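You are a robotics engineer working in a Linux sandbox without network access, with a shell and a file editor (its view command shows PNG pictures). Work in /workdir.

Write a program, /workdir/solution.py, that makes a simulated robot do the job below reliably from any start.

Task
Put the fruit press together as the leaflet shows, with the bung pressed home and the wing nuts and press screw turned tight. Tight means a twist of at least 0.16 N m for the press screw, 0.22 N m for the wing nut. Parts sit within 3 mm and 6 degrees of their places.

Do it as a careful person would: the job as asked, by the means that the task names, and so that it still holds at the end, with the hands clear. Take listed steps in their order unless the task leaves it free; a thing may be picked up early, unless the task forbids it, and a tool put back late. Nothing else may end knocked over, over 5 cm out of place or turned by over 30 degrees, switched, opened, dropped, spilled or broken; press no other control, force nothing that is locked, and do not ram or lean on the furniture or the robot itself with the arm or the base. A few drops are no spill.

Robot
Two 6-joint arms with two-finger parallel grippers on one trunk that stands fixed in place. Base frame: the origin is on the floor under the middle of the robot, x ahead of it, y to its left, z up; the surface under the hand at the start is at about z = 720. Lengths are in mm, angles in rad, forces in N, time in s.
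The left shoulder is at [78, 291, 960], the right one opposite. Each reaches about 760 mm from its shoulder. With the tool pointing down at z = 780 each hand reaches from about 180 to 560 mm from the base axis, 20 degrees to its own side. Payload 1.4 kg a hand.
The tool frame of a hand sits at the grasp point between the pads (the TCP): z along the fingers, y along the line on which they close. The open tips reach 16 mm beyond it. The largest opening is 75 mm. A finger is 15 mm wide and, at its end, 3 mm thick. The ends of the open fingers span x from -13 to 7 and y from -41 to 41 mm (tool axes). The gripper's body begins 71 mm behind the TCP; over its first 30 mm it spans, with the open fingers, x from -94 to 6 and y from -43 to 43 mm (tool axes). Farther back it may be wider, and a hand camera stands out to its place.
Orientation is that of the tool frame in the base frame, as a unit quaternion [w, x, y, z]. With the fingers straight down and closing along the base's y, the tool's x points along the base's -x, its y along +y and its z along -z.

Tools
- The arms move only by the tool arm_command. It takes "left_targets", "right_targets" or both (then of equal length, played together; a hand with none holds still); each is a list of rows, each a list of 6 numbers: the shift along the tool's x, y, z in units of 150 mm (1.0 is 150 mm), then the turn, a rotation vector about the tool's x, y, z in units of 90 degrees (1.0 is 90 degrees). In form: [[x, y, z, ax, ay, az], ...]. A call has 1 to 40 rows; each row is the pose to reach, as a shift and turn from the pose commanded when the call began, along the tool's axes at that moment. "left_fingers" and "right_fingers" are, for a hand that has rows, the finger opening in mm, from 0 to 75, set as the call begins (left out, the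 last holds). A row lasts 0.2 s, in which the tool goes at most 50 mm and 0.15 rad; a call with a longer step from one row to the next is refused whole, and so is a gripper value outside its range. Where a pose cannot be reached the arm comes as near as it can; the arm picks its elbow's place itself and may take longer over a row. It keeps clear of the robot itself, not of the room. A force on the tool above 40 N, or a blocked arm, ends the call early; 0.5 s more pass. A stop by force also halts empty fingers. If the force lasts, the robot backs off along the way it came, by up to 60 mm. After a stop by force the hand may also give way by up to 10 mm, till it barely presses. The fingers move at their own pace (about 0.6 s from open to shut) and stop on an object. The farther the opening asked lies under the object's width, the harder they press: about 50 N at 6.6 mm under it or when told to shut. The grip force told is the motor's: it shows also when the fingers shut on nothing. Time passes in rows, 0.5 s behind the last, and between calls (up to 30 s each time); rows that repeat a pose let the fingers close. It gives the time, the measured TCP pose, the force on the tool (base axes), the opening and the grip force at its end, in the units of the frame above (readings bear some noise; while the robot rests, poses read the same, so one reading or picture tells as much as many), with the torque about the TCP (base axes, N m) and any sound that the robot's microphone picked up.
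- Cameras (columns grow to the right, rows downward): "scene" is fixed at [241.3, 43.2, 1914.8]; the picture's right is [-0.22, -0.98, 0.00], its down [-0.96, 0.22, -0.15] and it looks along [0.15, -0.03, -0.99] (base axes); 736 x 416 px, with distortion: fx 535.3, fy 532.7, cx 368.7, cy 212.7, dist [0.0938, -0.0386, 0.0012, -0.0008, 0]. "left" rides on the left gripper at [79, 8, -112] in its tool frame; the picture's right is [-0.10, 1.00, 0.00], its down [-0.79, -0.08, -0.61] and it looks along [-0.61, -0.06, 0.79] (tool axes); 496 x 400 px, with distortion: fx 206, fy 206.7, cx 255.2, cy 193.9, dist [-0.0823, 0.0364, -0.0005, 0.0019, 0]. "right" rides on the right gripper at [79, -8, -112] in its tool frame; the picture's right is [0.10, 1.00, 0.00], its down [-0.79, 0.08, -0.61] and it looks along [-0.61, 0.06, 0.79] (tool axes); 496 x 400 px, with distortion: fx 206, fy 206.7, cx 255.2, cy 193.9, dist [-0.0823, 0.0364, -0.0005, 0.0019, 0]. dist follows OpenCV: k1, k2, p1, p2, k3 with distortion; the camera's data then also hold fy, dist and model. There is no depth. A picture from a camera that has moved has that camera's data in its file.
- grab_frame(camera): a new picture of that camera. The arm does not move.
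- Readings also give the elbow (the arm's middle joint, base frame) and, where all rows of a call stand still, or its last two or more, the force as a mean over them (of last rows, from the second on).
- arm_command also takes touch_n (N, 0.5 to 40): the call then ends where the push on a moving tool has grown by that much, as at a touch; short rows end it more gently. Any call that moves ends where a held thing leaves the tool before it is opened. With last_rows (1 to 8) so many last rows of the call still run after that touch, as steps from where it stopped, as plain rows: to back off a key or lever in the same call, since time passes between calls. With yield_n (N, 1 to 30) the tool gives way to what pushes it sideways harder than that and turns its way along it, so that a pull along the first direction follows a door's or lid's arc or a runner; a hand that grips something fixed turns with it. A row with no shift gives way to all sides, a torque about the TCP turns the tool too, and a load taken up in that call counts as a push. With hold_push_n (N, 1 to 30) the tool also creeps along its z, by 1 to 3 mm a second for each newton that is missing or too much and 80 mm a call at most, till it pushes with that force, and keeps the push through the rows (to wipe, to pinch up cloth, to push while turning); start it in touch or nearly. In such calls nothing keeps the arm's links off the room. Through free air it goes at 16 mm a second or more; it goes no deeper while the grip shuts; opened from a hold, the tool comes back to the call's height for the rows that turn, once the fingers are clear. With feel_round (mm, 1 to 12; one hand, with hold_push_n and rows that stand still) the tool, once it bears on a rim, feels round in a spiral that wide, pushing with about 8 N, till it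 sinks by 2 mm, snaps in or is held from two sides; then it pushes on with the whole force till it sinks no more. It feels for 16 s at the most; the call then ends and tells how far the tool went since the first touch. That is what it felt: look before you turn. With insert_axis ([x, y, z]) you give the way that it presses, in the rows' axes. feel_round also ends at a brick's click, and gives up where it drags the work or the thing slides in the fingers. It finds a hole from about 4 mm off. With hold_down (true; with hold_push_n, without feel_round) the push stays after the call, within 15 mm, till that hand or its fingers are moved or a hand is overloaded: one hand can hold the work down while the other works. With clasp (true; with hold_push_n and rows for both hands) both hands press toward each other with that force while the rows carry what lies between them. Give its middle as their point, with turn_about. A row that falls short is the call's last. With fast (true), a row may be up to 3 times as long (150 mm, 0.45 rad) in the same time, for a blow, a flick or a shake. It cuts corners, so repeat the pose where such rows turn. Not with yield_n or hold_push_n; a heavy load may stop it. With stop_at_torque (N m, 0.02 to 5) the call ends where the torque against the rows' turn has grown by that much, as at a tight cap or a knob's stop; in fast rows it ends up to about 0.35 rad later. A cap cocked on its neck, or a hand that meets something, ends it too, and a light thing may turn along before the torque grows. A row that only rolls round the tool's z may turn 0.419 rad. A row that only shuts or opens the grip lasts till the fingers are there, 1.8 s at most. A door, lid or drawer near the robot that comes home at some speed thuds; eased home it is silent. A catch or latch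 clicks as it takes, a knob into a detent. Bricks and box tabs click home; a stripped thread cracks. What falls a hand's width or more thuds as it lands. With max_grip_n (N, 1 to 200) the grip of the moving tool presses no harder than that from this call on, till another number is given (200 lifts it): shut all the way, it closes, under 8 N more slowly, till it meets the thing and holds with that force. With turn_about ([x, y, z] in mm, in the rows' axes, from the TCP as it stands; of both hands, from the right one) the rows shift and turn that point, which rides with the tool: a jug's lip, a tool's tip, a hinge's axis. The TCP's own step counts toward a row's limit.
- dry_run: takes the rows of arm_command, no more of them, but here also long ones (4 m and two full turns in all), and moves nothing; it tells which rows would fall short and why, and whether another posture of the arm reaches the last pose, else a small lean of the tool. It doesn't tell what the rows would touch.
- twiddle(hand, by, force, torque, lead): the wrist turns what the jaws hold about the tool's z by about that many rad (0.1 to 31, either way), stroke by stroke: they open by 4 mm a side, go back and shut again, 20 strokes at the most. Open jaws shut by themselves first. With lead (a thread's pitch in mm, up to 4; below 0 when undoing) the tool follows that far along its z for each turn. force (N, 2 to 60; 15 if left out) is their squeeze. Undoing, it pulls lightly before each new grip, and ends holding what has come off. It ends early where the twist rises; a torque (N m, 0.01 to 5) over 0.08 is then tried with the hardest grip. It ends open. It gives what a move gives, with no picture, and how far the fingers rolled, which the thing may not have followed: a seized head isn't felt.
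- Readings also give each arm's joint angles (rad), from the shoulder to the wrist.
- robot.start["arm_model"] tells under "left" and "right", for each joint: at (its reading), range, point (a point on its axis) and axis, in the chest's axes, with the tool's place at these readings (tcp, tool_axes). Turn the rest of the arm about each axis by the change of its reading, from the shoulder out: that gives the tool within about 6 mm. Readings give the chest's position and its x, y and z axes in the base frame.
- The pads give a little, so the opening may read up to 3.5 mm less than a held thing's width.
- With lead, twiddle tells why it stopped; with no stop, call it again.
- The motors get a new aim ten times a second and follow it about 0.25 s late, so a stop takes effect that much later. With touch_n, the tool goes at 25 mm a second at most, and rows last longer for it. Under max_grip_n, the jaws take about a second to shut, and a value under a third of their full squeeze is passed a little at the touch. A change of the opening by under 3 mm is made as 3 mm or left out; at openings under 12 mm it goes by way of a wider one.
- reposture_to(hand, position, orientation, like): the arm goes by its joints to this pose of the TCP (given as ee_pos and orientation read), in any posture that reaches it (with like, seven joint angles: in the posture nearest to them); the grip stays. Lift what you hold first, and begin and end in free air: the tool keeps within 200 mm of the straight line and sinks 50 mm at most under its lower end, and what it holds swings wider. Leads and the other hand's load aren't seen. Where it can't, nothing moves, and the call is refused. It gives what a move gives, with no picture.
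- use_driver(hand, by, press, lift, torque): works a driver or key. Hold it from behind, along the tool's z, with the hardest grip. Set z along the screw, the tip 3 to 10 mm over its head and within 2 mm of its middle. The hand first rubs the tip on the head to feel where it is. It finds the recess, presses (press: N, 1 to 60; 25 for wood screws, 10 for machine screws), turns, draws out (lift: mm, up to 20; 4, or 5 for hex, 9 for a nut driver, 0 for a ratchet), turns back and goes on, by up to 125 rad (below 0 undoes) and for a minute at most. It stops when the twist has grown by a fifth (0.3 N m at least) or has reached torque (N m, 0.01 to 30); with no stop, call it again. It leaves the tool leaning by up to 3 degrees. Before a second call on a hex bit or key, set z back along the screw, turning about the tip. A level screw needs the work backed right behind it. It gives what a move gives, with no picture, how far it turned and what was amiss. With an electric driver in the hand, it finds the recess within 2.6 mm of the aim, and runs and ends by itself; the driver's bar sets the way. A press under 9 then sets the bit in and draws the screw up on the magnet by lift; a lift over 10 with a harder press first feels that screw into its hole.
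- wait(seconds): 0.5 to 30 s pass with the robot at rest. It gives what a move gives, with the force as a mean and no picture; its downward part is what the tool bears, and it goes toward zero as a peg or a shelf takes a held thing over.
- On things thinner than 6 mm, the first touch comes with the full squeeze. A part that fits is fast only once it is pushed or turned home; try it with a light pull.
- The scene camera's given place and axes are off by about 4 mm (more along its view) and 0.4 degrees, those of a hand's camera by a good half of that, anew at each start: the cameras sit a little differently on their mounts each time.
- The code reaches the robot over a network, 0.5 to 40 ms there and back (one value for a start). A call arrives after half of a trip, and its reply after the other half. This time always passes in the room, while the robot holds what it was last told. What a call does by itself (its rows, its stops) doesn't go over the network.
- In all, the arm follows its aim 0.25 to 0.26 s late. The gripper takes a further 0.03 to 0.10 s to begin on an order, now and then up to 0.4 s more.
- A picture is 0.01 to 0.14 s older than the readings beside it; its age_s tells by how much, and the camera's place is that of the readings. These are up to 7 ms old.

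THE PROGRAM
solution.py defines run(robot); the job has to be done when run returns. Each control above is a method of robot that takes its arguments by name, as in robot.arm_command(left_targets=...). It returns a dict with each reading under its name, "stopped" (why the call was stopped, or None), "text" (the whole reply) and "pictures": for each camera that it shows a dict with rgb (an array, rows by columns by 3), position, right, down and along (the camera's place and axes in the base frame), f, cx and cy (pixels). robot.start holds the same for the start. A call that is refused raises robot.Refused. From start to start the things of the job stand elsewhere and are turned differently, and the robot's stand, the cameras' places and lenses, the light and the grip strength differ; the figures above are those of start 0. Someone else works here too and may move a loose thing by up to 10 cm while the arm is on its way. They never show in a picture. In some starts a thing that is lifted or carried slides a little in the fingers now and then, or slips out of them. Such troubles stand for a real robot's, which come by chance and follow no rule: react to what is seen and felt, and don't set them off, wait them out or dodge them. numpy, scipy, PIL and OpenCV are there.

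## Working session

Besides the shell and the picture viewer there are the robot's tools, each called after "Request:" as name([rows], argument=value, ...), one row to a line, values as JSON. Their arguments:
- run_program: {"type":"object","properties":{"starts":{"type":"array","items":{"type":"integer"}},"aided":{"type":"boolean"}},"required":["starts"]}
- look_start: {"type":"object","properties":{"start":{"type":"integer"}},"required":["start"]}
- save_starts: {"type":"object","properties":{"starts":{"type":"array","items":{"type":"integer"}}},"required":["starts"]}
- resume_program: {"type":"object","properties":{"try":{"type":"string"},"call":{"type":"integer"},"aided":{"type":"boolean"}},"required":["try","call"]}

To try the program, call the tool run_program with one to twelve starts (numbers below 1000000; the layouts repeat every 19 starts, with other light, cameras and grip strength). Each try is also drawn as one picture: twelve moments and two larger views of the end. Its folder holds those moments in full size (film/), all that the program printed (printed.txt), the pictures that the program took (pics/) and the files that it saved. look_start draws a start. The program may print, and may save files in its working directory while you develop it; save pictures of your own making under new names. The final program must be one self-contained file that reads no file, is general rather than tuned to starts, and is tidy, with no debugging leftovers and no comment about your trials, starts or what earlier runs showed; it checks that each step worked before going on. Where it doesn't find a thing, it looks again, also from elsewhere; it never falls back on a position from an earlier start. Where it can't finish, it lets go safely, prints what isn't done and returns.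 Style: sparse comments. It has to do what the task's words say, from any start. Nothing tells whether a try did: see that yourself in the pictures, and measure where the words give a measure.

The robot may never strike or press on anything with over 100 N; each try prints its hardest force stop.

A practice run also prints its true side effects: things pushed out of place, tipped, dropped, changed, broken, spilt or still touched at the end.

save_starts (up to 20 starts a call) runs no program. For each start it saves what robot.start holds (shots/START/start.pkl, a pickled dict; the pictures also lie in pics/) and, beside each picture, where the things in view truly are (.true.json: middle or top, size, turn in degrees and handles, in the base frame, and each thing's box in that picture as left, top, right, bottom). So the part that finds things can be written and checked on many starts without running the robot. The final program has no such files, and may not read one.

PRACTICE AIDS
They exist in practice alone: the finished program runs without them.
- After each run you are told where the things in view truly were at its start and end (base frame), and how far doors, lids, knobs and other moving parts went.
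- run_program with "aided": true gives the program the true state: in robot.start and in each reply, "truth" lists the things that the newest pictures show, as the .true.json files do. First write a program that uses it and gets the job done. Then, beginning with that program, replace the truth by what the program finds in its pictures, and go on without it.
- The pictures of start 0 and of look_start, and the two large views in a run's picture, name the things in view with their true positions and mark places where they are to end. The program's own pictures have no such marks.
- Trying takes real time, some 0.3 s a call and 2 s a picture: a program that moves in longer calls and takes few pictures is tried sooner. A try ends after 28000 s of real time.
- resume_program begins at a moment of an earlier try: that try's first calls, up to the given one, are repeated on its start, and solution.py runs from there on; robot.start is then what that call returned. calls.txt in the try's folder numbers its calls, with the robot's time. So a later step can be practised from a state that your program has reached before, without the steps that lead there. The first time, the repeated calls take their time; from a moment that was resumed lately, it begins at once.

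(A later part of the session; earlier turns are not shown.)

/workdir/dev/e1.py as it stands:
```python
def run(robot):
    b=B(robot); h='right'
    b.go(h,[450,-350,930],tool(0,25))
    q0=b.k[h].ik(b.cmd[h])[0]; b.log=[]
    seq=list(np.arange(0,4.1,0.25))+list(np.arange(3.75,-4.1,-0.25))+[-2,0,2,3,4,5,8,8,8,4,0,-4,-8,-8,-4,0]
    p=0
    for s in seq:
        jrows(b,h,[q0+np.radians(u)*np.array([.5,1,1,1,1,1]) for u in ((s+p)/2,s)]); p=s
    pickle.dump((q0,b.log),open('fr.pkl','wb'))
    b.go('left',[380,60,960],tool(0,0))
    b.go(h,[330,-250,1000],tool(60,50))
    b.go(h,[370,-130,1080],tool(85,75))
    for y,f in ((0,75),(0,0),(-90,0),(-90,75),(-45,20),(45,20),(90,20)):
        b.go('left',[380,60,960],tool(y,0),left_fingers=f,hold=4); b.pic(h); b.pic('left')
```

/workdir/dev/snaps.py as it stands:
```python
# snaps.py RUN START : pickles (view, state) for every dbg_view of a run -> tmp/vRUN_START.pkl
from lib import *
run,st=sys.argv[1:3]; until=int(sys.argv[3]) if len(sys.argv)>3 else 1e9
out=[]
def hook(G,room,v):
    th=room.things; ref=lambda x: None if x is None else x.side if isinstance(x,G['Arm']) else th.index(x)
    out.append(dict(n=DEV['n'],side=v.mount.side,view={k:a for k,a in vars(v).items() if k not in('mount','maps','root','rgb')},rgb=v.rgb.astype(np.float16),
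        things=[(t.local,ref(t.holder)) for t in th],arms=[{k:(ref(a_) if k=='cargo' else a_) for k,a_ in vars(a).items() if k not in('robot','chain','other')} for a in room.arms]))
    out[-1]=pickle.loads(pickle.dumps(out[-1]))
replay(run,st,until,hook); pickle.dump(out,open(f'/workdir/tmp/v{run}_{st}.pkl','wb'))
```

```bash
cd /workdir; cat src/i_turn.py; cat dev/debug.py; cat exp/e1.py; ls exp; cat build.sh; cat dev/brief.sh dev/part.sh
```

```text
# ---------------------------------------------------------------- turning

BITE, TIGHT, TIGHT_PUSH = 0.1, 0.3, 9.0
CRANK, BAR = 33.0, 92.4


def clockwise(point, deg, pitch=0.0):
    """The motion of a right-hand thread that stands upright at the point."""
    return pose(rz(-deg), point - np.multiply.outer(deg, UP) * pitch / 360) @ pose(p=-point)


class Turner(Carrier):
    def captive(self, arm):
        """Whether the foot of the held thing is kept from going to and fro."""
        here, places = arm.pose, []
        for way in (5, -5):
            arm.follow([arm.solve(here @ shift(y=way))], free=False, rest=2)
            places.append(carry(arm.pose, arm.foot))
        dbg("  play", places[0] - places[1])
        return np.linalg.norm(places[0] - places[1]) < 4.5

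    def enter(self, arm, stop, goal):
        """Sets the held thing into a narrow seat, feeling for it in a spiral with the lightest touch."""
        share = np.linspace(0, 1, 36)
        for radius in (2.0, 3.0, 4.0, 3.0, 5.0):
            mouth = shift(z=stop.entry) @ goal
            arm.line(shift(z=-3) @ mouth, 4, free=False)
            dbg("  down", arm.miss(mouth, arm.foot))
            if arm.miss(mouth, arm.foot)[2] < 4:
                centre = np.clip(0.5 * arm.miss(mouth, arm.foot), -2, 2) * [1, 1, 0]
                spiral = rz(1260 * share) @ [radius, 0, 0] * np.sqrt(share)[:, None] - np.outer(3 + 2 * share, UP)
                arm.follow(arm.solve(pose(p=centre + spiral) @ mouth), free=False)
                dbg("  felt", arm.miss(mouth, arm.foot))
            self.wiggle(arm, shift(z=-min(stop.entry, 10)) @ mouth, 1.5, 2.0)
            dbg("  pushed", arm.miss(mouth, arm.foot))
            *aside, depth = arm.miss(mouth, arm.foot)
            if min(stop.entry / 4, 4) < depth and np.linalg.norm(aside) < 7 and (depth > 7 or self.captive(arm)):
                arm.line(goal, 6, free=False)
                self.wiggle(arm, goal, 1.0, 3.0)
                dbg("  home", arm.miss(mouth, arm.foot))
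                return goal
            arm.line(shift(z=HOVER) @ mouth, 6, free=False)
            goal = self.sight(arm, stop)
            arm.settle(shift(z=stop.entry + HOVER) @ goal, 0.7, arm.foot)
        raise Failed(f"the {arm.cargo.part.name} doesn't go in")

    def press(self, arm, goal):
        """Presses the held thing down, harder and harder. Tells whether it snapped in."""
        arm.heard, force = [], 2.0
        while force < 41 and arm.force[2] < 32 and arm.miss(goal, arm.foot)[2] < 7 and not arm.heard:
            force += 3
            arm.follow([arm.solve(goal)] * 2, (arm.foot, -force * UP), False)
            dbg("  press", force, arm.miss(goal, arm.foot), arm.force)
        arm.follow([arm.solve(goal)] * 5, (arm.foot, np.outer([-1.1, -1.1, -0.7, -0.4, -0.1], force * UP)), False)
        return bool(arm.heard)

    def gauge(self, arm, thing, sure=False):
        """Finds how a part stands on its thread; unless sure of its turn, it tries all turns."""
        room, view, first, results = self.room, self.look(arm, self.base), thing.pose, []
        for yaw in range(0, 180, 15):
            thing.put(first @ pose(rz(yaw)), thing.holder)
            spins, heights = grid(span(6, 3), span(thing.part.pitch + 1, 0.8)).T
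            room.choose([view], thing, thing.pose @ pose(rz(spins), np.outer(heights, UP)), 1.0)
            room.adjust([view], {thing: spread(z=1.5, az=3)}, reaches=(2, 1.5))
            results.append((room.agreement([view], thing)[0], thing.local))
            if sure and results[0][0] > 0.5:
                break
        fit, thing.local = max(results, key=lambda result: result[0])
        dbg("  gauge", thing, fit, room.tint([view], thing), len(results))
        dbg_view(room, view)
        if fit < 0.25:
            thing.lose()
            raise Failed(f"the {thing.part.name} is not on its thread")

    def stroke_room(self, arm, tools, thing):
        """How far clockwise the arm can turn these tool poses about the thing."""
        paths = clockwise(thing.pose[:3, 3], np.arange(0, 181, 7.5)) @ tools[:, None]
        free = arm.margin(arm.solve(np.array([paths, shift(z=15) @ paths]), exact=False)).min(0) > 0.1
        if free.any():
            hand = arm.hand_balls(60)
            hand = hand[hand[:, 2] < -10]
            balls = np.dstack([carry(paths[free], hand[:, :3]), np.tile(hand[:, 3], (free.sum(), 1))])
            free[free] = self.room.clearance(balls, self.planner.obstacles(thing), 5) > 3
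        return np.cumprod(free, 1)[:, 1:].sum(1) * 7.5

    def purchase(self, thing, twists):
        """Which of these holds on a part on its thread gives the longest stroke: arm, grasp and width."""
        options, tilts = [], np.arange(5, 51, 5.0)
        for arm, (frame, width), flip in itertools.product(self.arms, twists, (0, 180)):
            grasps = frame @ pose(pointing(flip, tilts)) @ pose(p=-TIP)
            angles = self.stroke_room(arm, thing.pose @ grasps, thing)
            far = np.linalg.norm(arm.pose[:3, 3] - thing.middle) > 150
            options += [(min(angle, 150 if len(twists) > 1 else 35) - abs(tilt - 15) / 2 - 20 * far, arm, grasp, width)
                        for angle, tilt, grasp in zip(angles, tilts, grasps) if angle > 10]
        if not options:
            return self.purchase(thing, thing.part.twists) if len(twists) == 1 else None
        return max(options, key=lambda option: option[0])[1:]

    def stroke(self, arm, thing, step, push, running, most):
        """Turns the gripped part step by step, till the twist has grown by most. Tells the twists felt."""
        first, axis, gap, angle, twists = arm.pose, thing.pose[:3, 3], arm.gap, 0.0, [running]
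        reach = max(self.stroke_room(arm, first[None], thing)[0], 15)
        while angle < reach and twists[-1] < running + most:
            end = min(angle + (step if twists[-1] < running + BITE else 5), reach)
            path = clockwise(axis, np.linspace(angle, end, int((end - angle) / 7.6) + 2)[1:], thing.part.pitch) @ first
            arm.follow(arm.solve(path), (TIP, -push * UP), False)
            dbg("  twist", end, arm.torque[2], np.degrees(displacement(arm.pose, path[-1])[5]), arm.gap)
            if abs(arm.gap - gap) > 0.8:
                break
            angle = end
            twists.append(arm.torque[2])
        turned = -heading(arm.pose[:3, :3] @ first[:3, :3].T @ [1, 0, 0]) % 360
        thing.put(clockwise(axis, turned if turned < 270 else 0, thing.part.pitch) @ thing.pose, thing.holder)
        return twists[1:], twists[-1] < running + BITE and angle == reach

    def wind(self, nut, seat):
        """Turns a nut down to the seat's height, by the tips and by the hub in turn, then tight by the tips."""
        history, smooth, left = [], True, nut.pose[2, 3] - seat
        for _ in range(60):
            hold = self.purchase(nut, nut.part.twists[:2 if smooth or left > 2.5 else 1])
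            if hold is None:
                raise Failed("the wing nut is out of reach")
            arm, grasp, width = hold
            above, by_tips = shift(z=12) @ nut.pose @ grasp, width == nut.part.twists[0][1]
            dbg("STROKE", arm, tilt_of(above), width)
            back = wrap(heading(above[:3, 1]) - heading(arm.pose[:3, 1]) - 90) + 90
            path = arm.solve(clockwise(nut.middle, back * np.linspace(0.9, 0, 10)) @ above)
            if np.linalg.norm(arm.miss(above)) < 40 and arm.margin(path).min() > 0.04 and np.abs(path[0] - arm.q).max() < 0.8:
                arm.sweep(path, fingers=62)
            else:
                self.travel(arm, arm.solve(shift(z=8) @ above), 62)
            self.gauge(arm, nut, smooth)
            if np.linalg.norm(displacement(above, nut.pose @ grasp)[3:]) > 0.15:
                continue
            left, running = nut.pose[2, 3] - seat, np.median(history) if len(history) > 2 else 0.15
            arm.line(nut.pose @ grasp, 8, free=False)
            arm.settle(nut.pose @ grasp, 1.5, TIP, 2, free=False)
            arm.relax(0, max_grip_n=200)
            dbg("  gap", arm.gap, arm.miss(nut.pose @ grasp, TIP))
            twists, step = [], 180 if left > 3 else 30 if left > 1.5 else 12 if smooth else 6
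            if abs(arm.gap + 1.1 - width) < 1.3:
                twists, smooth = self.stroke(arm, nut, step, 3.0 * (left > 6), running, 1.5 * TIGHT if by_tips else BITE)
                arm.relax()
            arm.fingers(62)
            if by_tips and left < 2 and max(twists, default=0) > running + TIGHT:
                return arm.line(shift(z=15) @ arm.pose, 8, free=False)
            history += twists if smooth else []
        raise Failed("the wing nut doesn't get tight")

    def crank_attitude(self, centre):
        """The arm and the turn of its hand with which the closed fingertips go round the centre best."""
        ring = centre + np.vstack([at_height(ngon(CRANK + 10, 6), z) for z in (-10, 10)])
        yaw, tilt = grid(np.arange(-90, 91, 10), np.arange(15, 66, 5)).T
        options = []
        for arm in self.arms:
            stack = arm.solve(pose(pointing(yaw, tilt)[:, None], ring) @ pose(p=-TIP), exact=False)
            margin = arm.margin(stack).min(1)
            cost = tilt / 10 + 15 * np.maximum(0.35 - margin, 0) ** 2 + 0.5 * np.abs(stack[:, 0, 4] - np.pi / 2)
            options += [(cost[k], arm, pointing(yaw[k], tilt[k])) for k in np.flatnonzero(margin > 0.08)]
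        if not options:
            raise Failed("the screw is out of reach")
        return min(options, key=lambda option: option[0])[1:]

    def crank(self, screw, seat):
        """Turns the screw down to the seat's height and tight, with the closed fingertips on its bar."""
        def tip_at(angle, height):
            return pose(R, centre + rz(angle) @ [CRANK, 0, 0] + np.multiply.outer(height + BAR - 7, UP)) @ pose(p=-TIP)

        force, arm = 1.0, None
        for _ in range(16):
            other, R = self.crank_attitude(carry(screw.pose, BAR * UP))
            centre = (screw.pose[:3, 3] + 6 * R[:, 2]) * [1, 1, 0]
            near = heading(-R[:, 2])
            above = pose(p=-20 * unit(R[:, 2] * [1, 1, 0]) + 28 * UP) @ tip_at(near, screw.pose[2, 3])
            if other is arm:
                arm.line(above, 20)
            else:
                arm = other
                self.travel(arm, arm.solve(above), 0)
            self.gauge(arm, screw)
            angle, height = near + wrap(heading(screw.pose[:3, 0]) + 90 - near, 180), screw.pose[2, 3]
            if force >= TIGHT_PUSH and height < seat + 2.5:
                return
            dbg("CRANK", arm, tilt_of(pose(R)), angle, height - seat)
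            arm.line(tip_at(angle, height + 28), 20)
            arm.line(tip_at(angle, height), 10)
            force, sink, stop = 1.0, 0.0, max(height - 12, seat + 2) if height > seat + 4 else height - 4
            while height > stop and force < TIGHT_PUSH:
                step = 180 if height > seat + 3 and force < 4 else 20
                angles = angle - np.linspace(0, step, step // 20 + 1)[1:]
                heights = height - (angle - angles) * screw.part.pitch / 360
                path, pushes = tip_at(angles, heights), force * rz(angles) @ [0, -1, 0]
                arm.follow(arm.solve(shift(z=sink) @ path), (TIP, pushes), False)
                lag = wrap(heading(carry(arm.pose, TIP) - centre) - angles[-1])
                give = arm.chain.jacobian(arm.q, carry(arm.pose, TIP))[:3].T @ rz(angles[-1]) @ [0, -1, 0]
                force = max(force + 0.7 * np.radians(lag) * CRANK / (1e-3 * give ** 2 @ (1 / STIFFNESS)), 0.5)
                sink = np.clip(sink + 0.5 * arm.miss(path[-1], TIP)[2], -8, 4)
                dbg("  crank", wrap(angles[-1]), heights[-1] - seat, "lag", lag, "force", force, arm.miss(path[-1], TIP), np.linalg.norm((carry(arm.pose, TIP) - screw.pose[:3, 3])[:2]), arm.force)
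                angle, height = angles[-1] + lag, heights[-1] + lag * screw.part.pitch / 360
            arm.relax()
            arm.line(tip_at(angle + 15, height + 28), 10, free=False)
            screw.put(shift(z=height - screw.pose[2, 3]) @ screw.pose, screw.holder)
        raise Failed("the press screw doesn't get tight")


import pickle, time, os, sys
np.set_printoptions(precision=2, suppress=True, linewidth=200)
DEV = dict(n=0, calls=0, t=0.0, live=True)
def fmt(a):
    if isinstance(a, (float, np.floating)): return "%.2f" % a
    if isinstance(a, np.ndarray) and a.shape == (4, 4): return "[%.1f %.1f %.1f yaw %.1f slant %.1f]" % (*a[:3, 3], heading(a[:3, 0]), slant(a))
    if isinstance(a, np.ndarray): return str(a).replace("\n", "")
    if isinstance(a, Thing): return a.part.name + (fmt(a.pose) if a.found else "[?]")
    if isinstance(a, Arm): return a.side
    if isinstance(a, Hands): return " ".join(fmt(t) for t in a.room.things if t.part.name != "stave") + "".join("\n  %s %s" % (m.side, fmt(m.errors * np.repeat([1, 57.3, 1, 57.3], [3, 8, 3, 3]))) for m in a.arms)
    return str(a)
def dbg_quiet(on): DEV['quiet'] = on
def dbg(*a):
    if DEV.get('quiet'): return
    print("%d/%d %.0f" % (DEV["calls"], DEV["n"], DEV["t"]), *map(fmt, a), flush=True, file=DEV.get("log") or sys.stdout)
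def overlay(room, v, sc=2, at=None, half=40, text="", things=None, balls=False):
    im = cv2.resize(v.rgb[:, :, ::-1].clip(0, 255).astype(np.uint8), None, fx=sc, fy=sc, interpolation=cv2.INTER_CUBIC)
    P = room.outline(v, room.known() if things is None else things)[0]
    for p in (v.project(P) + .5) * sc - .5: cv2.circle(im, tuple(np.round(p * 8).astype(int)), 6 if sc < 3 else 8, (0, 255, 0), -1, cv2.LINE_AA, 3)
    if balls:
        for b in v.balls:
            if b[2] > 20: cv2.circle(im, tuple(((v.project(carry(v.pose, b[:3])) + .5) * sc).astype(int)), int(b[3] / b[2] * v.focal[0] * sc), (255, 200, 0), 1)
    if at is not None: im = cv2.getRectSubPix(im, (2 * half * sc, 2 * half * sc), tuple((v.project(np.array(at, float)) + .5) * sc))
    if v.mount.side != "scene": im = im[::-1, ::-1]
    im = np.ascontiguousarray(im); cv2.putText(im, str(text), (3, 18), 0, .6, (0, 255, 255), 1); return im
def dbg_view(room, v, text=""):
    cv2.imwrite(DEV.get("dir", ".") + "/o%03d.jpg" % getattr(v, "n", DEV["n"]), overlay(room, v, 3, text="%d %s" % (getattr(v, "n", DEV["n"]), text)), [1, 88])
class Tap:
    """Records every call and reply, for replay."""
    def __init__(s, robot):
        s.robot, s.start, s.Refused = robot, robot.start, robot.Refused
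        DEV["log"] = open("log.txt", "w")
        s.f = open("tape.pkl", "wb"); pickle.dump(robot.start, s.f)
    def __getattr__(s, name):
        def call(**k):
            r = getattr(s.robot, name)(**k)
            DEV["calls"] += 1; DEV["n"] += name == "grab_frame"; DEV["t"] = r.get("time", DEV["t"])
            keep = dict(r) if name == "grab_frame" else {a: b for a, b in r.items() if a != "pictures"}
            pickle.dump((name, k, keep), s.f); s.f.flush()
            if r.get("stopped") or any("reach" in a for a in r): dbg("STOPPED", r.get("stopped"), [b for a, b in r.items() if "reach" in a])
            snd = [(a, b) for a, b in r.items() if "sound" in a or "heard" in a]
            if snd: dbg("SOUND", snd)
            return r
        return call
def tilt_of(M): return "(hd %.0f tilt %.0f)" % (heading(np.cross(M[:3, 1], UP)), np.degrees(np.arctan2(M[2, 0], -M[2, 2]) * -1))
def save_state(h, name):
    th = h.room.things; ref = lambda x: None if x is None else x.side if isinstance(x, Arm) else th.index(x)
    pickle.dump(dict(things=[(t.local, ref(t.holder)) for t in th], scene=(h.scene.errors, h.scene.doubt), tone=h.scene.tone, dev={k: DEV[k] for k in ("n", "calls", "t")},
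        arms=[{k: (ref(v) if k == "cargo" else v) for k, v in vars(a).items() if k not in ("robot", "chain", "other")} for a in h.arms],
        extra={k: v for k, v in vars(h).items() if k in ("spots",)}), open(name, "wb"))
def load_state(h, name):
    S = pickle.load(open(name, "rb")); th = h.room.things
    ref = lambda x: None if x is None else getattr(h, x) if isinstance(x, str) else th[x]
    for t, (l, o) in zip(th, S["things"]): t.local, t.holder = l, ref(o)
    h.room.area = WORK_AREA[:2] + around(h.base.middle, 510)[2:]
    h.scene.errors, h.scene.doubt = S["scene"]; h.scene.tone = S.get("tone", np.float32([4.8,4.6,4.4])); DEV.update(S["dev"]); vars(h).update(S["extra"])
    for a, d in zip(h.arms, S["arms"]): vars(a).update(d); a.cargo = ref(a.cargo); a.tone = np.float32([4.8,4.6,4.4]) if a.tone is None else a.tone
def dbg_weigh(a, path, travelled, free):
    if a.cargo and free and travelled[1:4].all():
        u = a.strain(path, carry(a.cargo.local, a.cargo.part.middle), UP)[-1]; s = (path[-1] - a.q + a.sag) * travelled
        dbg("  weigh", a.cargo.part.name, a.cargo.part.weight + u @ s / (u @ u), "short", np.degrees(path[-1] - a.q), "sag", np.degrees(a.sag))
def resume(robot, origin, state=None):
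    """origin: folder of the try that began at the start; state: pickle path."""
    t = Tap(robot)
    if "arm_model" not in t.start or "pictures" not in t.start or len(t.start["pictures"]) < 3:
        t.start = pickle.load(open('/workdir/runs/%s/tape.pkl' % origin, 'rb'))
        t.f.seek(0); t.f.truncate(); pickle.dump(t.start, t.f)
    h = Job(t); load_state(h, '/workdir/runs/' + state); return h
def dbg_save(h, name):
    if name == 'survey': DEV['k'] = 0; return save_state(h, 'survey.pkl')
    dbg('SAVE', DEV['k'], name); save_state(h, 's%d.pkl' % DEV['k']); DEV['k'] += 1
def carry_on(h, k0, skip=()):
    """Runs the steps after s<k0>.pkl."""
    DEV['k'] = k0 + 1
    try:
        for k, (name, *step) in enumerate(h.steps()):
            if k > k0:
                if name not in skip: h.attempt(*step)
                dbg_save(h, name)
        print('done')
    except Failed as e: print(e)
    h.clear_off()

run0 = run
def run(robot): run0(Tap(robot))
bung.py
data1.py
e1.py
e10.py
e11.py
e2.py
e3.py
e4.py
e5.py
e6.py
e7.py
e8.py
e9.py
fric.py
fric2.py
simple.py
stiff.py
survey.py
#!/bin/bash
# ./build.sh final | ./build.sh EXPERIMENT
cd /workdir
if [ "$1" = final ]; then cat src/*.py | grep -v '^ *dbg' > solution.py; else cat src/*.py dev/debug.py exp/$1.py > solution.py; fi
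python3 -m py_compile solution.py && wc -l solution.py
#!/bin/bash
# brief.sh RUN START [from to]
awk -v a=${3:-0} -v b=${4:-99999} '$2>=a && $2<=b' /workdir/runs/$(printf %03d $1)_start$2/log.txt | grep 'plan\|FAILED\|SAVE\|STOPPED\|SOUND\|MAKE\|FIND ' | sed 's/carries/c/; s/tilts//; s/width.*//; s/stopped in row//' | cut -c1-110
#!/bin/bash
awk -v a=${3:-0} -v b=${4:-99999} '$2>=a && $2<=b' /workdir/runs/$(printf %03d $1)_start$2/log.txt | grep -v 'weigh\|alike\|camera' | sed 's/  */ /g' | cut -c1-${W:-130}
```

```bash
cd /workdir; ls runs | tail -20; for r in 052_start7 052_start9 052_start10 052_start15 052_start16 053_start0 053_start4 053_start5 053_start13 053_start17 053_start18; do echo == $r; grep -h 'plan press ram\|ram at' runs/$r/log.txt | cut -c1-150; done; ls runs/053_start13 | head -30 | tr '\n' ' '; cat runs/053_start13/printed.txt | tail -30
```

```text
048_start1
048_start2
048_start3
048_start4
048_start6
049_start1
050_start1
051_start2
052_start10
052_start11
052_start15
052_start16
052_start7
052_start9
053_start0
053_start13
053_start17
053_start18
053_start4
053_start5
== 052_start7
453/95 746 plan press ram 2.00 carries 1 left tilts (hd -43 tilt 25) (hd -45 tilt 25) width 29.60 to [493.8 61.9 766.2 yaw 0.2 slant 0.0]
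478/101 782   ram at [ 0.74 -0.43 -0.  ] [-1.83  3.06 -0.08] 0.52 52
486/102 790   ram at [-0.07  0.6   0.  ] [-1.01  0.56 -0.01] 0.61 50
== 052_start9
468/101 754 plan press ram 2.00 carries 1 left tilts (hd -48 tilt 35) (hd -45 tilt 35) width 29.60 to [494.8 -39.7 766.6 yaw 0.2 slant 0.0]
495/107 793   ram at [ 0.78 -0.18  0.  ] [ 3.65 -3.98 -0.12] 0.30 42
505/108 804   ram at [ 0.49 -0.96  0.  ] [-1.28  2.36 -0.11] 0.46 44
514/109 813   ram at [-0.95  0.65 -0.  ] [-1.72  0.41  0.07] 0.53 39
521/110 820   ram at [-0.4  -0.13  0.  ] [ 4.19 -2.19 -0.06] 0.37 43
528/111 826   ram at [ 0.81 -0.76 -0.  ] [-3.58  1.89 -0.07] 0.53 42
531/112 831 plan press ram 2.00 carries 1 right tilts (hd 0 tilt 25) (hd 0 tilt 25) width 29.60 to [494.8 -39.7 766.6 yaw 0.2 slant 0.0]
551/116 858   ram at [ 0.96 -1.82  0.  ] [-0.02 -2.2   0.01] 0.46 51
561/117 869   ram at [-0.65 -0.87  0.  ] [-2.55 -1.89 -0.08] 0.50 49
568/118 876   ram at [-0.06 -0.15  0.  ] [ 1.96 -0.08  0.02] 0.55 52
575/119 883   ram at [1.99 0.13 0.  ] [ 0.52 -0.18  0.05] 0.49 52
== 052_start10
646/123 1306 plan press ram 2.00 carries 1 left tilts (hd -13 tilt 30) (hd -15 tilt 30) width 29.60 to [494.2 59.6 766.2 yaw 0.1 slant 0.0]
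675/129 1350   ram at [ 1.16 -0.28  0.  ] [ 2.49  0.45 -0.13] 0.53 38
684/130 1359   ram at [0.42 0.13 0.  ] [-0.1   0.03 -0.1 ] 0.49 40
== 052_start15
642/125 1163 plan press ram 2.00 carries 1 left tilts (hd -58 tilt 20) (hd -60 tilt 20) width 29.60 to [494.8 108.0 766.3 yaw -0.1 slant 0.0]
674/132 1207   ram at [-0.9  -0.17  0.  ] [-2.82  0.88  0.04] 0.64 54
680/133 1213   ram at [-0.7  -0.25  0.  ] [0.25 0.79 0.1 ] 0.58 52
== 052_start16
582/118 932 plan press ram 2.00 carries 1 left tilts (hd -44 tilt 25) (hd -45 tilt 25) width 29.60 to [493.5 9.8 766.2 yaw -0.1 slant 0.0]
613/124 975   ram at [-0.45 -0.34  0.  ] [-0.07  2.75 -0.01] 0.54 50
623/125 986   ram at [ 0.77 -1.02  0.  ] [-0.29 -1.38 -0.06] 0.66 52
630/126 993   ram at [0.93 0.23 0.  ] [0.4  0.34 0.02] 0.58 51
== 053_start0
508/107 830 plan press ram 2.00 carries 1 left tilts (hd -62 tilt 20) (hd -60 tilt 20) width 29.60 to [494.9 107.6 765.8 yaw -0.1 slant 0.0]
540/113 875   ram at [ 0.04  1.21 -0.  ] [-0.99  3.33  0.08] 0.55 52
548/114 883   ram at [ 0.48 -0.04  0.  ] [ 0.3  -0.7   0.11] 0.59 53
== 053_start4
548/121 877 plan press ram 2.00 carries 1 left tilts (hd -45 tilt 25) (hd -45 tilt 25) width 29.60 to [494.9 11.0 766.3 yaw 0.1 slant 0.0]
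574/127 915   ram at [ 0.96 -2.05  0.  ] [ 0.12 -0.53 -0.02] 0.51 49
== 053_start5
524/105 838 plan press ram 2.00 carries 1 left tilts (hd -42 tilt 25) (hd -45 tilt 25) width 29.60 to [494.0 9.7 766.7 yaw 0.2 slant 0.0]
555/112 882   ram at [-0.12 -0.8   0.  ] [-1.72  2.74  0.05] 0.47 51
565/113 892   ram at [ 0.82 -0.02 -0.  ] [ 0.03 -1.33  0.03] 0.52 52
574/114 901   ram at [ 0.   -1.12  0.  ] [-0.02 -0.01  0.06] 0.53 51
== 053_start13
503/101 862 plan press ram 2.01 carries 1 left tilts (hd -76 tilt 50) (hd 45 tilt 50) width 29.60 to [496.0 109.7 766.2 yaw 119.8 slant 0.0]
538/107 917   ram at [-0.72  1.02  0.  ] [ 1.51  2.05 -0.47] 0.71 32
546/108 925   ram at [-0.65 -0.36  0.  ] [-0.7  -1.05 -0.3 ] 0.59 32
== 053_start17
498/105 826 plan press ram 2.00 carries 1 left tilts (hd -54 tilt 20) (hd -60 tilt 20) width 29.60 to [495.9 60.8 766.2 yaw 0.1 slant 0.0]
526/111 866   ram at [ 1.81 -0.05 -0.  ] [ 0.53  1.08 -0.02] 0.75 53
== 053_start18
582/116 958 plan press ram 2.00 carries 1 left tilts (hd -40 tilt 35) (hd -45 tilt 35) width 29.60 to [495.5 -41.2 765.8 yaw -0.2 slant 0.0]
611/122 1000   ram at [ 0.21 -1.77  0.  ] [ 1.99 -2.16 -0.02] 0.49 42
621/123 1010   ram at [ 0.23 -1.4   0.  ] [-0.32  0.13  0.04] 0.43 42
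calls.txt film.png log.txt o012.jpg o013.jpg o015.jpg o016.jpg o017.jpg o018.jpg o019.jpg o020.jpg o021.jpg o022.jpg o023.jpg o024.jpg o025.jpg o026.jpg o027.jpg o028.jpg o029.jpg o030.jpg o031.jpg o032.jpg o033.jpg o034.jpg o035.jpg o036.jpg o037.jpg o038.jpg o039.jpg The press is put together.
```

```bash
cd /workdir; cat dev/lib.py dev/ed.py dev/ov.py
```

```text
import sys,glob,pickle,os,time
os.environ['OMP_NUM_THREADS']=os.environ['OPENBLAS_NUM_THREADS']='1'
for f in sorted(glob.glob('/workdir/src/*.py'))+['/workdir/dev/debug.py']: exec(compile(open(f).read(),f,'exec'))
DEV['dir']='/workdir/tmp'
def sheet(ims,cols,name='a'):
    h=max(i.shape[0] for i in ims); w=max(i.shape[1] for i in ims)
    ims=[np.pad(i,((0,h-i.shape[0]),(0,w-i.shape[1]),(0,0))) for i in ims]
    while len(ims)%cols: ims.append(ims[0]*0)
    cv2.imwrite(f'/workdir/tmp/{name}.png',np.vstack([np.hstack(ims[i:i+cols]) for i in range(0,len(ims),cols)]))
class End(BaseException): pass
def folder(run,start='*'): return glob.glob(f'/workdir/runs/{int(run):03d}_start{start}')[0]
class Replay:
    class Refused(Exception): pass
    def __init__(s,run,start='*',until=1e9):
        s.f=open(folder(run,start)+'/tape.pkl','rb'); s.start=pickle.load(s.f); s.until=until; DEV.update(n=0,calls=0,t=0.)
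    def __getattr__(s,name):
        def call(**k):
            if DEV['calls']>=s.until: raise End('until')
            try: n,_,r=pickle.load(s.f)
            except EOFError: raise End('tape out')
            if n!=name: raise End(f'diverged at {DEV["calls"]}: {name} for {n}')
            DEV['calls']+=1; DEV['n']+=name=='grab_frame'; DEV['t']=r.get('time',DEV['t']); return r
        return call
def tape(run,start='*'):
    f=open(folder(run,start)+'/tape.pkl','rb'); out=[('start',{},pickle.load(f))]
    while True:
        try: out.append(pickle.load(f))
        except EOFError: return out
def plot(curves,w=260,h=260,dots=True,title=''):
    im=np.full((h,w,3),255,np.uint8); A=np.vstack([np.c_[x,y] for x,y in curves]); lo,hi=A.min(0),A.max(0); hi=hi+1e-6
    f=lambda x,y: np.int32((np.c_[x,y]-lo)/(hi-lo)*[w-20,-(h-34)]+[10,h-16])
    if lo[1]<0<hi[1]: cv2.polylines(im,[f([lo[0],hi[0]],[0,0])],False,(200,200,200))
    for (x,y),c in zip(curves,itertools.cycle([(200,0,0),(0,0,220),(0,150,0),(0,150,200),(150,0,150),(0,0,0)])):
        if dots!='only': cv2.polylines(im,[f(x,y)],False,c,1,cv2.LINE_AA)
        if dots:
            for p in f(x,y): cv2.circle(im,tuple(p),1,c,-1)
    cv2.putText(im,'%s y %.2f..%.2f'%(title,lo[1],hi[1]),(2,12),0,.4,(0,0,0)); cv2.putText(im,'x %.2f..%.2f'%(lo[0],hi[0]),(2,h-3),0,.4,(0,0,0)); return im
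import io,contextlib,types
def replay(run,st,until=1e9,hook=None):
    """Runs the run's own solution.py on its tape; returns its module namespace with ['H']."""
    G={}; exec(compile(open(folder(run,st)+'/solution.py').read(),'sol','exec'),G)
    R=Replay(run,st,until); G['DEV']=DEV; DEV['log']=io.StringIO(); G['Tap']=lambda r:r; G['save_state']=lambda h,*a:G.update(H=h)
    G['dbg_view']=lambda room,v,text='': hook and hook(G,room,v)
    try: G['run'](R)
    except (End,Exception) as e: print("replay end:",e)
    DEV['log']=None; return G
def job(run,st,name=None):
    h=Job(Replay(run,st))
    if name: load_state(h,name if '/' in name else folder(run,st)+'/'+name+'.pkl')
    return h
def snaps(run,st):
    """Yields (n, job, view) with the state as it was at each dbg_view."""
    f=f'/workdir/tmp/v{run}_{st}.pkl'
    if not os.path.exists(f): os.system(f'cd /workdir/dev; python3 snaps.py {run} {st} >/dev/null')
    h=job(run,st); th=h.room.things; ref=lambda x: None if x is None else getattr(h,x) if isinstance(x,str) else th[x]
    for s in pickle.load(open(f,'rb')):
        for t,(l,o) in zip(th,s['things']): t.local,t.holder=l,ref(o)
        h.room.area=WORK_AREA[:2]+around(h.base.middle,510)[2:]
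        for a,d in zip(h.arms,s['arms']): vars(a).update(d); a.cargo=ref(a.cargo)
        v=View.__new__(View); vars(v).update(s['view']); v.mount=getattr(h,s['side']); v.maps={}; v.rgb=s['rgb'].astype(np.float32); v.root=np.sqrt(v.rgb+10); v.n=s['n']
        yield s['n'],h,v
RUNS={s:r for r,ss in ((22,(0,1,3,4,5,6)),(23,(7,8,9,10,11,13)),(24,(14,15,16,17,18)),(21,(2,12))) for s in ss}
def assemble(h):
    b=h.base; h.strainer.put(b.pose@shift(z=FLOOR),b); h.cage.put(b.pose@pose(rz(90),(0,0,FLOOR)),b)
    for s,slot in zip(h.staves,SLOTS): s.put(h.cage.pose@slot,h.cage)
    h.ram.put(b.pose@shift(z=FLOOR+20),b); h.beam.put(b.pose@pose(rz(90),(0,0,SHOULDER)),b); h.bung.put(b.pose@shift(DRAIN,0,FLOOR-7.2),b)
def topview(h,x=(250,780),y=(-480,330),sc=.55,text='',extra=()):
    im=np.full((int((x[1]-x[0])*sc),int((y[1]-y[0])*sc),3),235,np.uint8)
    f=lambda P: np.int32(np.c_[(y[1]-P[:,1])*sc,(x[1]-P[:,0])*sc]*8)
    col=dict(steel=(170,170,170),cream=(255,60,60),brown=(60,90,130),wood=(90,170,220),red=(40,40,200),brass=(0,160,0),black=(0,0,0))
    S=[(carry(t.pose,s),t) for t in h.room.known() for s in t.part.solids]
    for P,t in sorted(S,key=lambda a:a[0][:,2].max()+1000*(a[1].part.size<30)):
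        c=col[t.part.colour] if t is not h.leaflet else (200,220,220)
        if t is h.base and P[:,2].max()<TABLE+18: c=(120,120,200)
        if t is h.base and P[:,2].max()>TABLE+36: c=(70,70,70)
        if t is h.base and 18<P[:,2].max()-TABLE<27: cv2.polylines(im,[cv2.convexHull(f(P))],True,c,1,cv2.LINE_AA,3); continue
        cv2.fillConvexPoly(im,cv2.convexHull(f(P)),c,cv2.LINE_AA,3)
    for P,c in extra: cv2.polylines(im,[f(np.array(P))],False,c,1,cv2.LINE_AA,3)
    cv2.putText(im,str(text),(3,16),0,.6,(0,0,0),2); return im
def sub(f,a,b,n=1):
    s=open('/workdir/src/'+f).read(); assert s.count(a)>=1,(f,a); open('/workdir/src/'+f,'w').write(s.replace(a,b,n))
def swap(f,start,end,new):
    s=open('/workdir/src/'+f).read(); a=s.index(start); b=s.index(end,a+1) if end else len(s); open('/workdir/src/'+f,'w').write(s[:a]+new+s[b:])
import sys,cv2,glob,numpy as np
# ov.py RUN START cols scale n1 n2 ...  (optional crop via env C=x0,y0,x1,y1 in picture px)
import os
d=glob.glob('/workdir/runs/%03d_start%s'%(int(sys.argv[1]),sys.argv[2]))[0]; cols=int(sys.argv[3]); sc=float(sys.argv[4]); ims=[]
for n in sys.argv[5:]:
    a=cv2.imread(d+'/o%03d.jpg'%int(n))
    if os.environ.get('C'): x0,y0,x1,y1=[3*int(v) for v in os.environ['C'].split(',')]; a=a[y0:y1,x0:x1].copy(); cv2.putText(a,n,(3,30),0,1,(0,255,255),2)
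    ims.append(cv2.resize(a,None,fx=sc/3,fy=sc/3,interpolation=cv2.INTER_AREA))
h=max(i.shape[0] for i in ims); w=max(i.shape[1] for i in ims); ims=[np.pad(i,((0,h-i.shape[0]),(0,w-i.shape[1]),(0,0))) for i in ims]
while len(ims)%cols: ims.append(ims[0]*0)
cv2.imwrite('/workdir/tmp/a.png',np.vstack([np.hstack(ims[i:i+cols]) for i in range(0,len(ims),cols)]))
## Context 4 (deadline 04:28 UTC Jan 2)
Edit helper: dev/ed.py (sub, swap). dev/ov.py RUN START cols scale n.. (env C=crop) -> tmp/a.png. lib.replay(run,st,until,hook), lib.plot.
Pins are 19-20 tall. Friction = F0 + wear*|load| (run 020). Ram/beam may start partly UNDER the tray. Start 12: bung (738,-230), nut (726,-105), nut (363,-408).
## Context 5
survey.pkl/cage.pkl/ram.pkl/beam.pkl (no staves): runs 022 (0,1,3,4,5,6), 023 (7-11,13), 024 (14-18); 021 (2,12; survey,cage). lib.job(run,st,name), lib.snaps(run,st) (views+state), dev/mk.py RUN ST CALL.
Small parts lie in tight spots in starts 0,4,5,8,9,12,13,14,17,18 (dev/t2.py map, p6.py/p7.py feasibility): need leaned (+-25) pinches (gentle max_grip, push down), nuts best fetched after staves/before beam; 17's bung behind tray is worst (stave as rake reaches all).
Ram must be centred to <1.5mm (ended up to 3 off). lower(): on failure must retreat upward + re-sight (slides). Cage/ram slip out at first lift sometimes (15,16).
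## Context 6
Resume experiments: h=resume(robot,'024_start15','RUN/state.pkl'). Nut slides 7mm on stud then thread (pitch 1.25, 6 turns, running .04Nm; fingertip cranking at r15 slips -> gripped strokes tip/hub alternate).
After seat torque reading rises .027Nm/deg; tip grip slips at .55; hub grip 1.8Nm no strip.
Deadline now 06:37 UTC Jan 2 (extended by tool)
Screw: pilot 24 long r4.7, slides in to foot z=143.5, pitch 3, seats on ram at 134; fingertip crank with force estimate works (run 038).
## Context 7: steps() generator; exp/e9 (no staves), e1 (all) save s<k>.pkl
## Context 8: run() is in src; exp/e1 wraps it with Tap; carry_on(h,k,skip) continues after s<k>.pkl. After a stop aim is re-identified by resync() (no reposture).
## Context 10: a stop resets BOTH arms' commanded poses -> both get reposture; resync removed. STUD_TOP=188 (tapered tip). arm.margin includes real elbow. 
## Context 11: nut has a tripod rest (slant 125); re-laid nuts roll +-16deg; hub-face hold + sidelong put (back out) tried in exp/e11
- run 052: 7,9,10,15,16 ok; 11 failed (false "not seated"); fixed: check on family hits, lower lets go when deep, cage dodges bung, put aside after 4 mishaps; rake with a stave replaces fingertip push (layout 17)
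```

```bash
cd /workdir/dev; python3 ov.py 53 13 2 1.3 107 108 109 110; W=170 ./part.sh 53 13 900 945
```

```text
524/105 900 settled [ 0.51 -0.31 0.3 ]
525/105 902 lower 60.70 [ -1.74 1.23 -60.84] [ 0.7 -0.5 0.1]
526/105 903 lower 40.84 [ -0.57 0.25 -41.9 ] [-0.2 0.6 -0.2]
527/105 905 lower 21.90 [ 0.76 0.77 -23. ] [ 0.3 0.2 -0.4]
528/105 907 lower 3.00 [ 0.88 -0.56 -2.82] [-0.7 -0.4 -1.2]
529/105 908 lower -2 [ 0.46 -0.57 3.86] [-1.2 0.2 -0.3]
530/106 908 in hand [ 0.05 0.26 0.12 -0.11 -0.06 0.11] 0.73 0.73 26
538/107 917 ram at [-0.72 1.02 0. ] [ 1.51 2.05 -0.47] 0.71 32
546/108 925 ram at [-0.65 -0.36 0. ] [-0.7 -1.05 -0.3 ] 0.59 32
548/109 927 PLACED press ram[495.2 108.6 765.6 yaw 119.8 slant 0.2] [ 0.08 0.15 -0.33 0.02 0.22 0. ] 0.58 38
548/109 927 PLACED press ram[495.0 108.7 770.8 yaw 119.8 slant 0.3] [ 0.23 0.22 4.9 -0.24 0.14 0. ] 0.40 39
548/109 927 hits 264.36 247.89
549/109 929 SAVE 15 press ram
549/109 929 plan wing nut 3.37 carries 1 right tilts (hd -21 tilt -15) (hd 45 tilt 45) width 40 to [320.0 -100.9 724.2 yaw 135.0 slant 30.0]
552/110 936 try wing nut[382.4 -298.0 729.1 yaw 69.5 slant 90.0] 0.81
552/110 936 try wing nut[382.4 -298.0 728.5 yaw 69.5 slant 90.0] 0.77
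552/110 936 try wing nut[385.3 -299.2 733.6 yaw 69.2 slant 125.0] 0.48
552/110 936 try wing nut[388.8 -300.1 720.0 yaw 114.5 slant 0.0] 0.38
552/110 936 spot wing nut[382.4 -298.0 729.1 yaw 69.5 slant 90.0] 0.78 81 0.89
554/111 939 try wing nut[382.5 -298.0 729.1 yaw 71.1 slant 90.1] 0.78
554/111 939 try wing nut[382.8 -297.7 728.5 yaw 69.2 slant 90.0] 0.69
554/111 939 try wing nut[385.8 -299.2 733.6 yaw 72.2 slant 125.0] 0.38
554/111 939 try wing nut[388.5 -300.0 720.0 yaw 101.6 slant 0.0] 0.25
554/111 939 spot wing nut[382.5 -298.0 729.1 yaw 71.1 slant 90.1] 0.75 82 0.91
```

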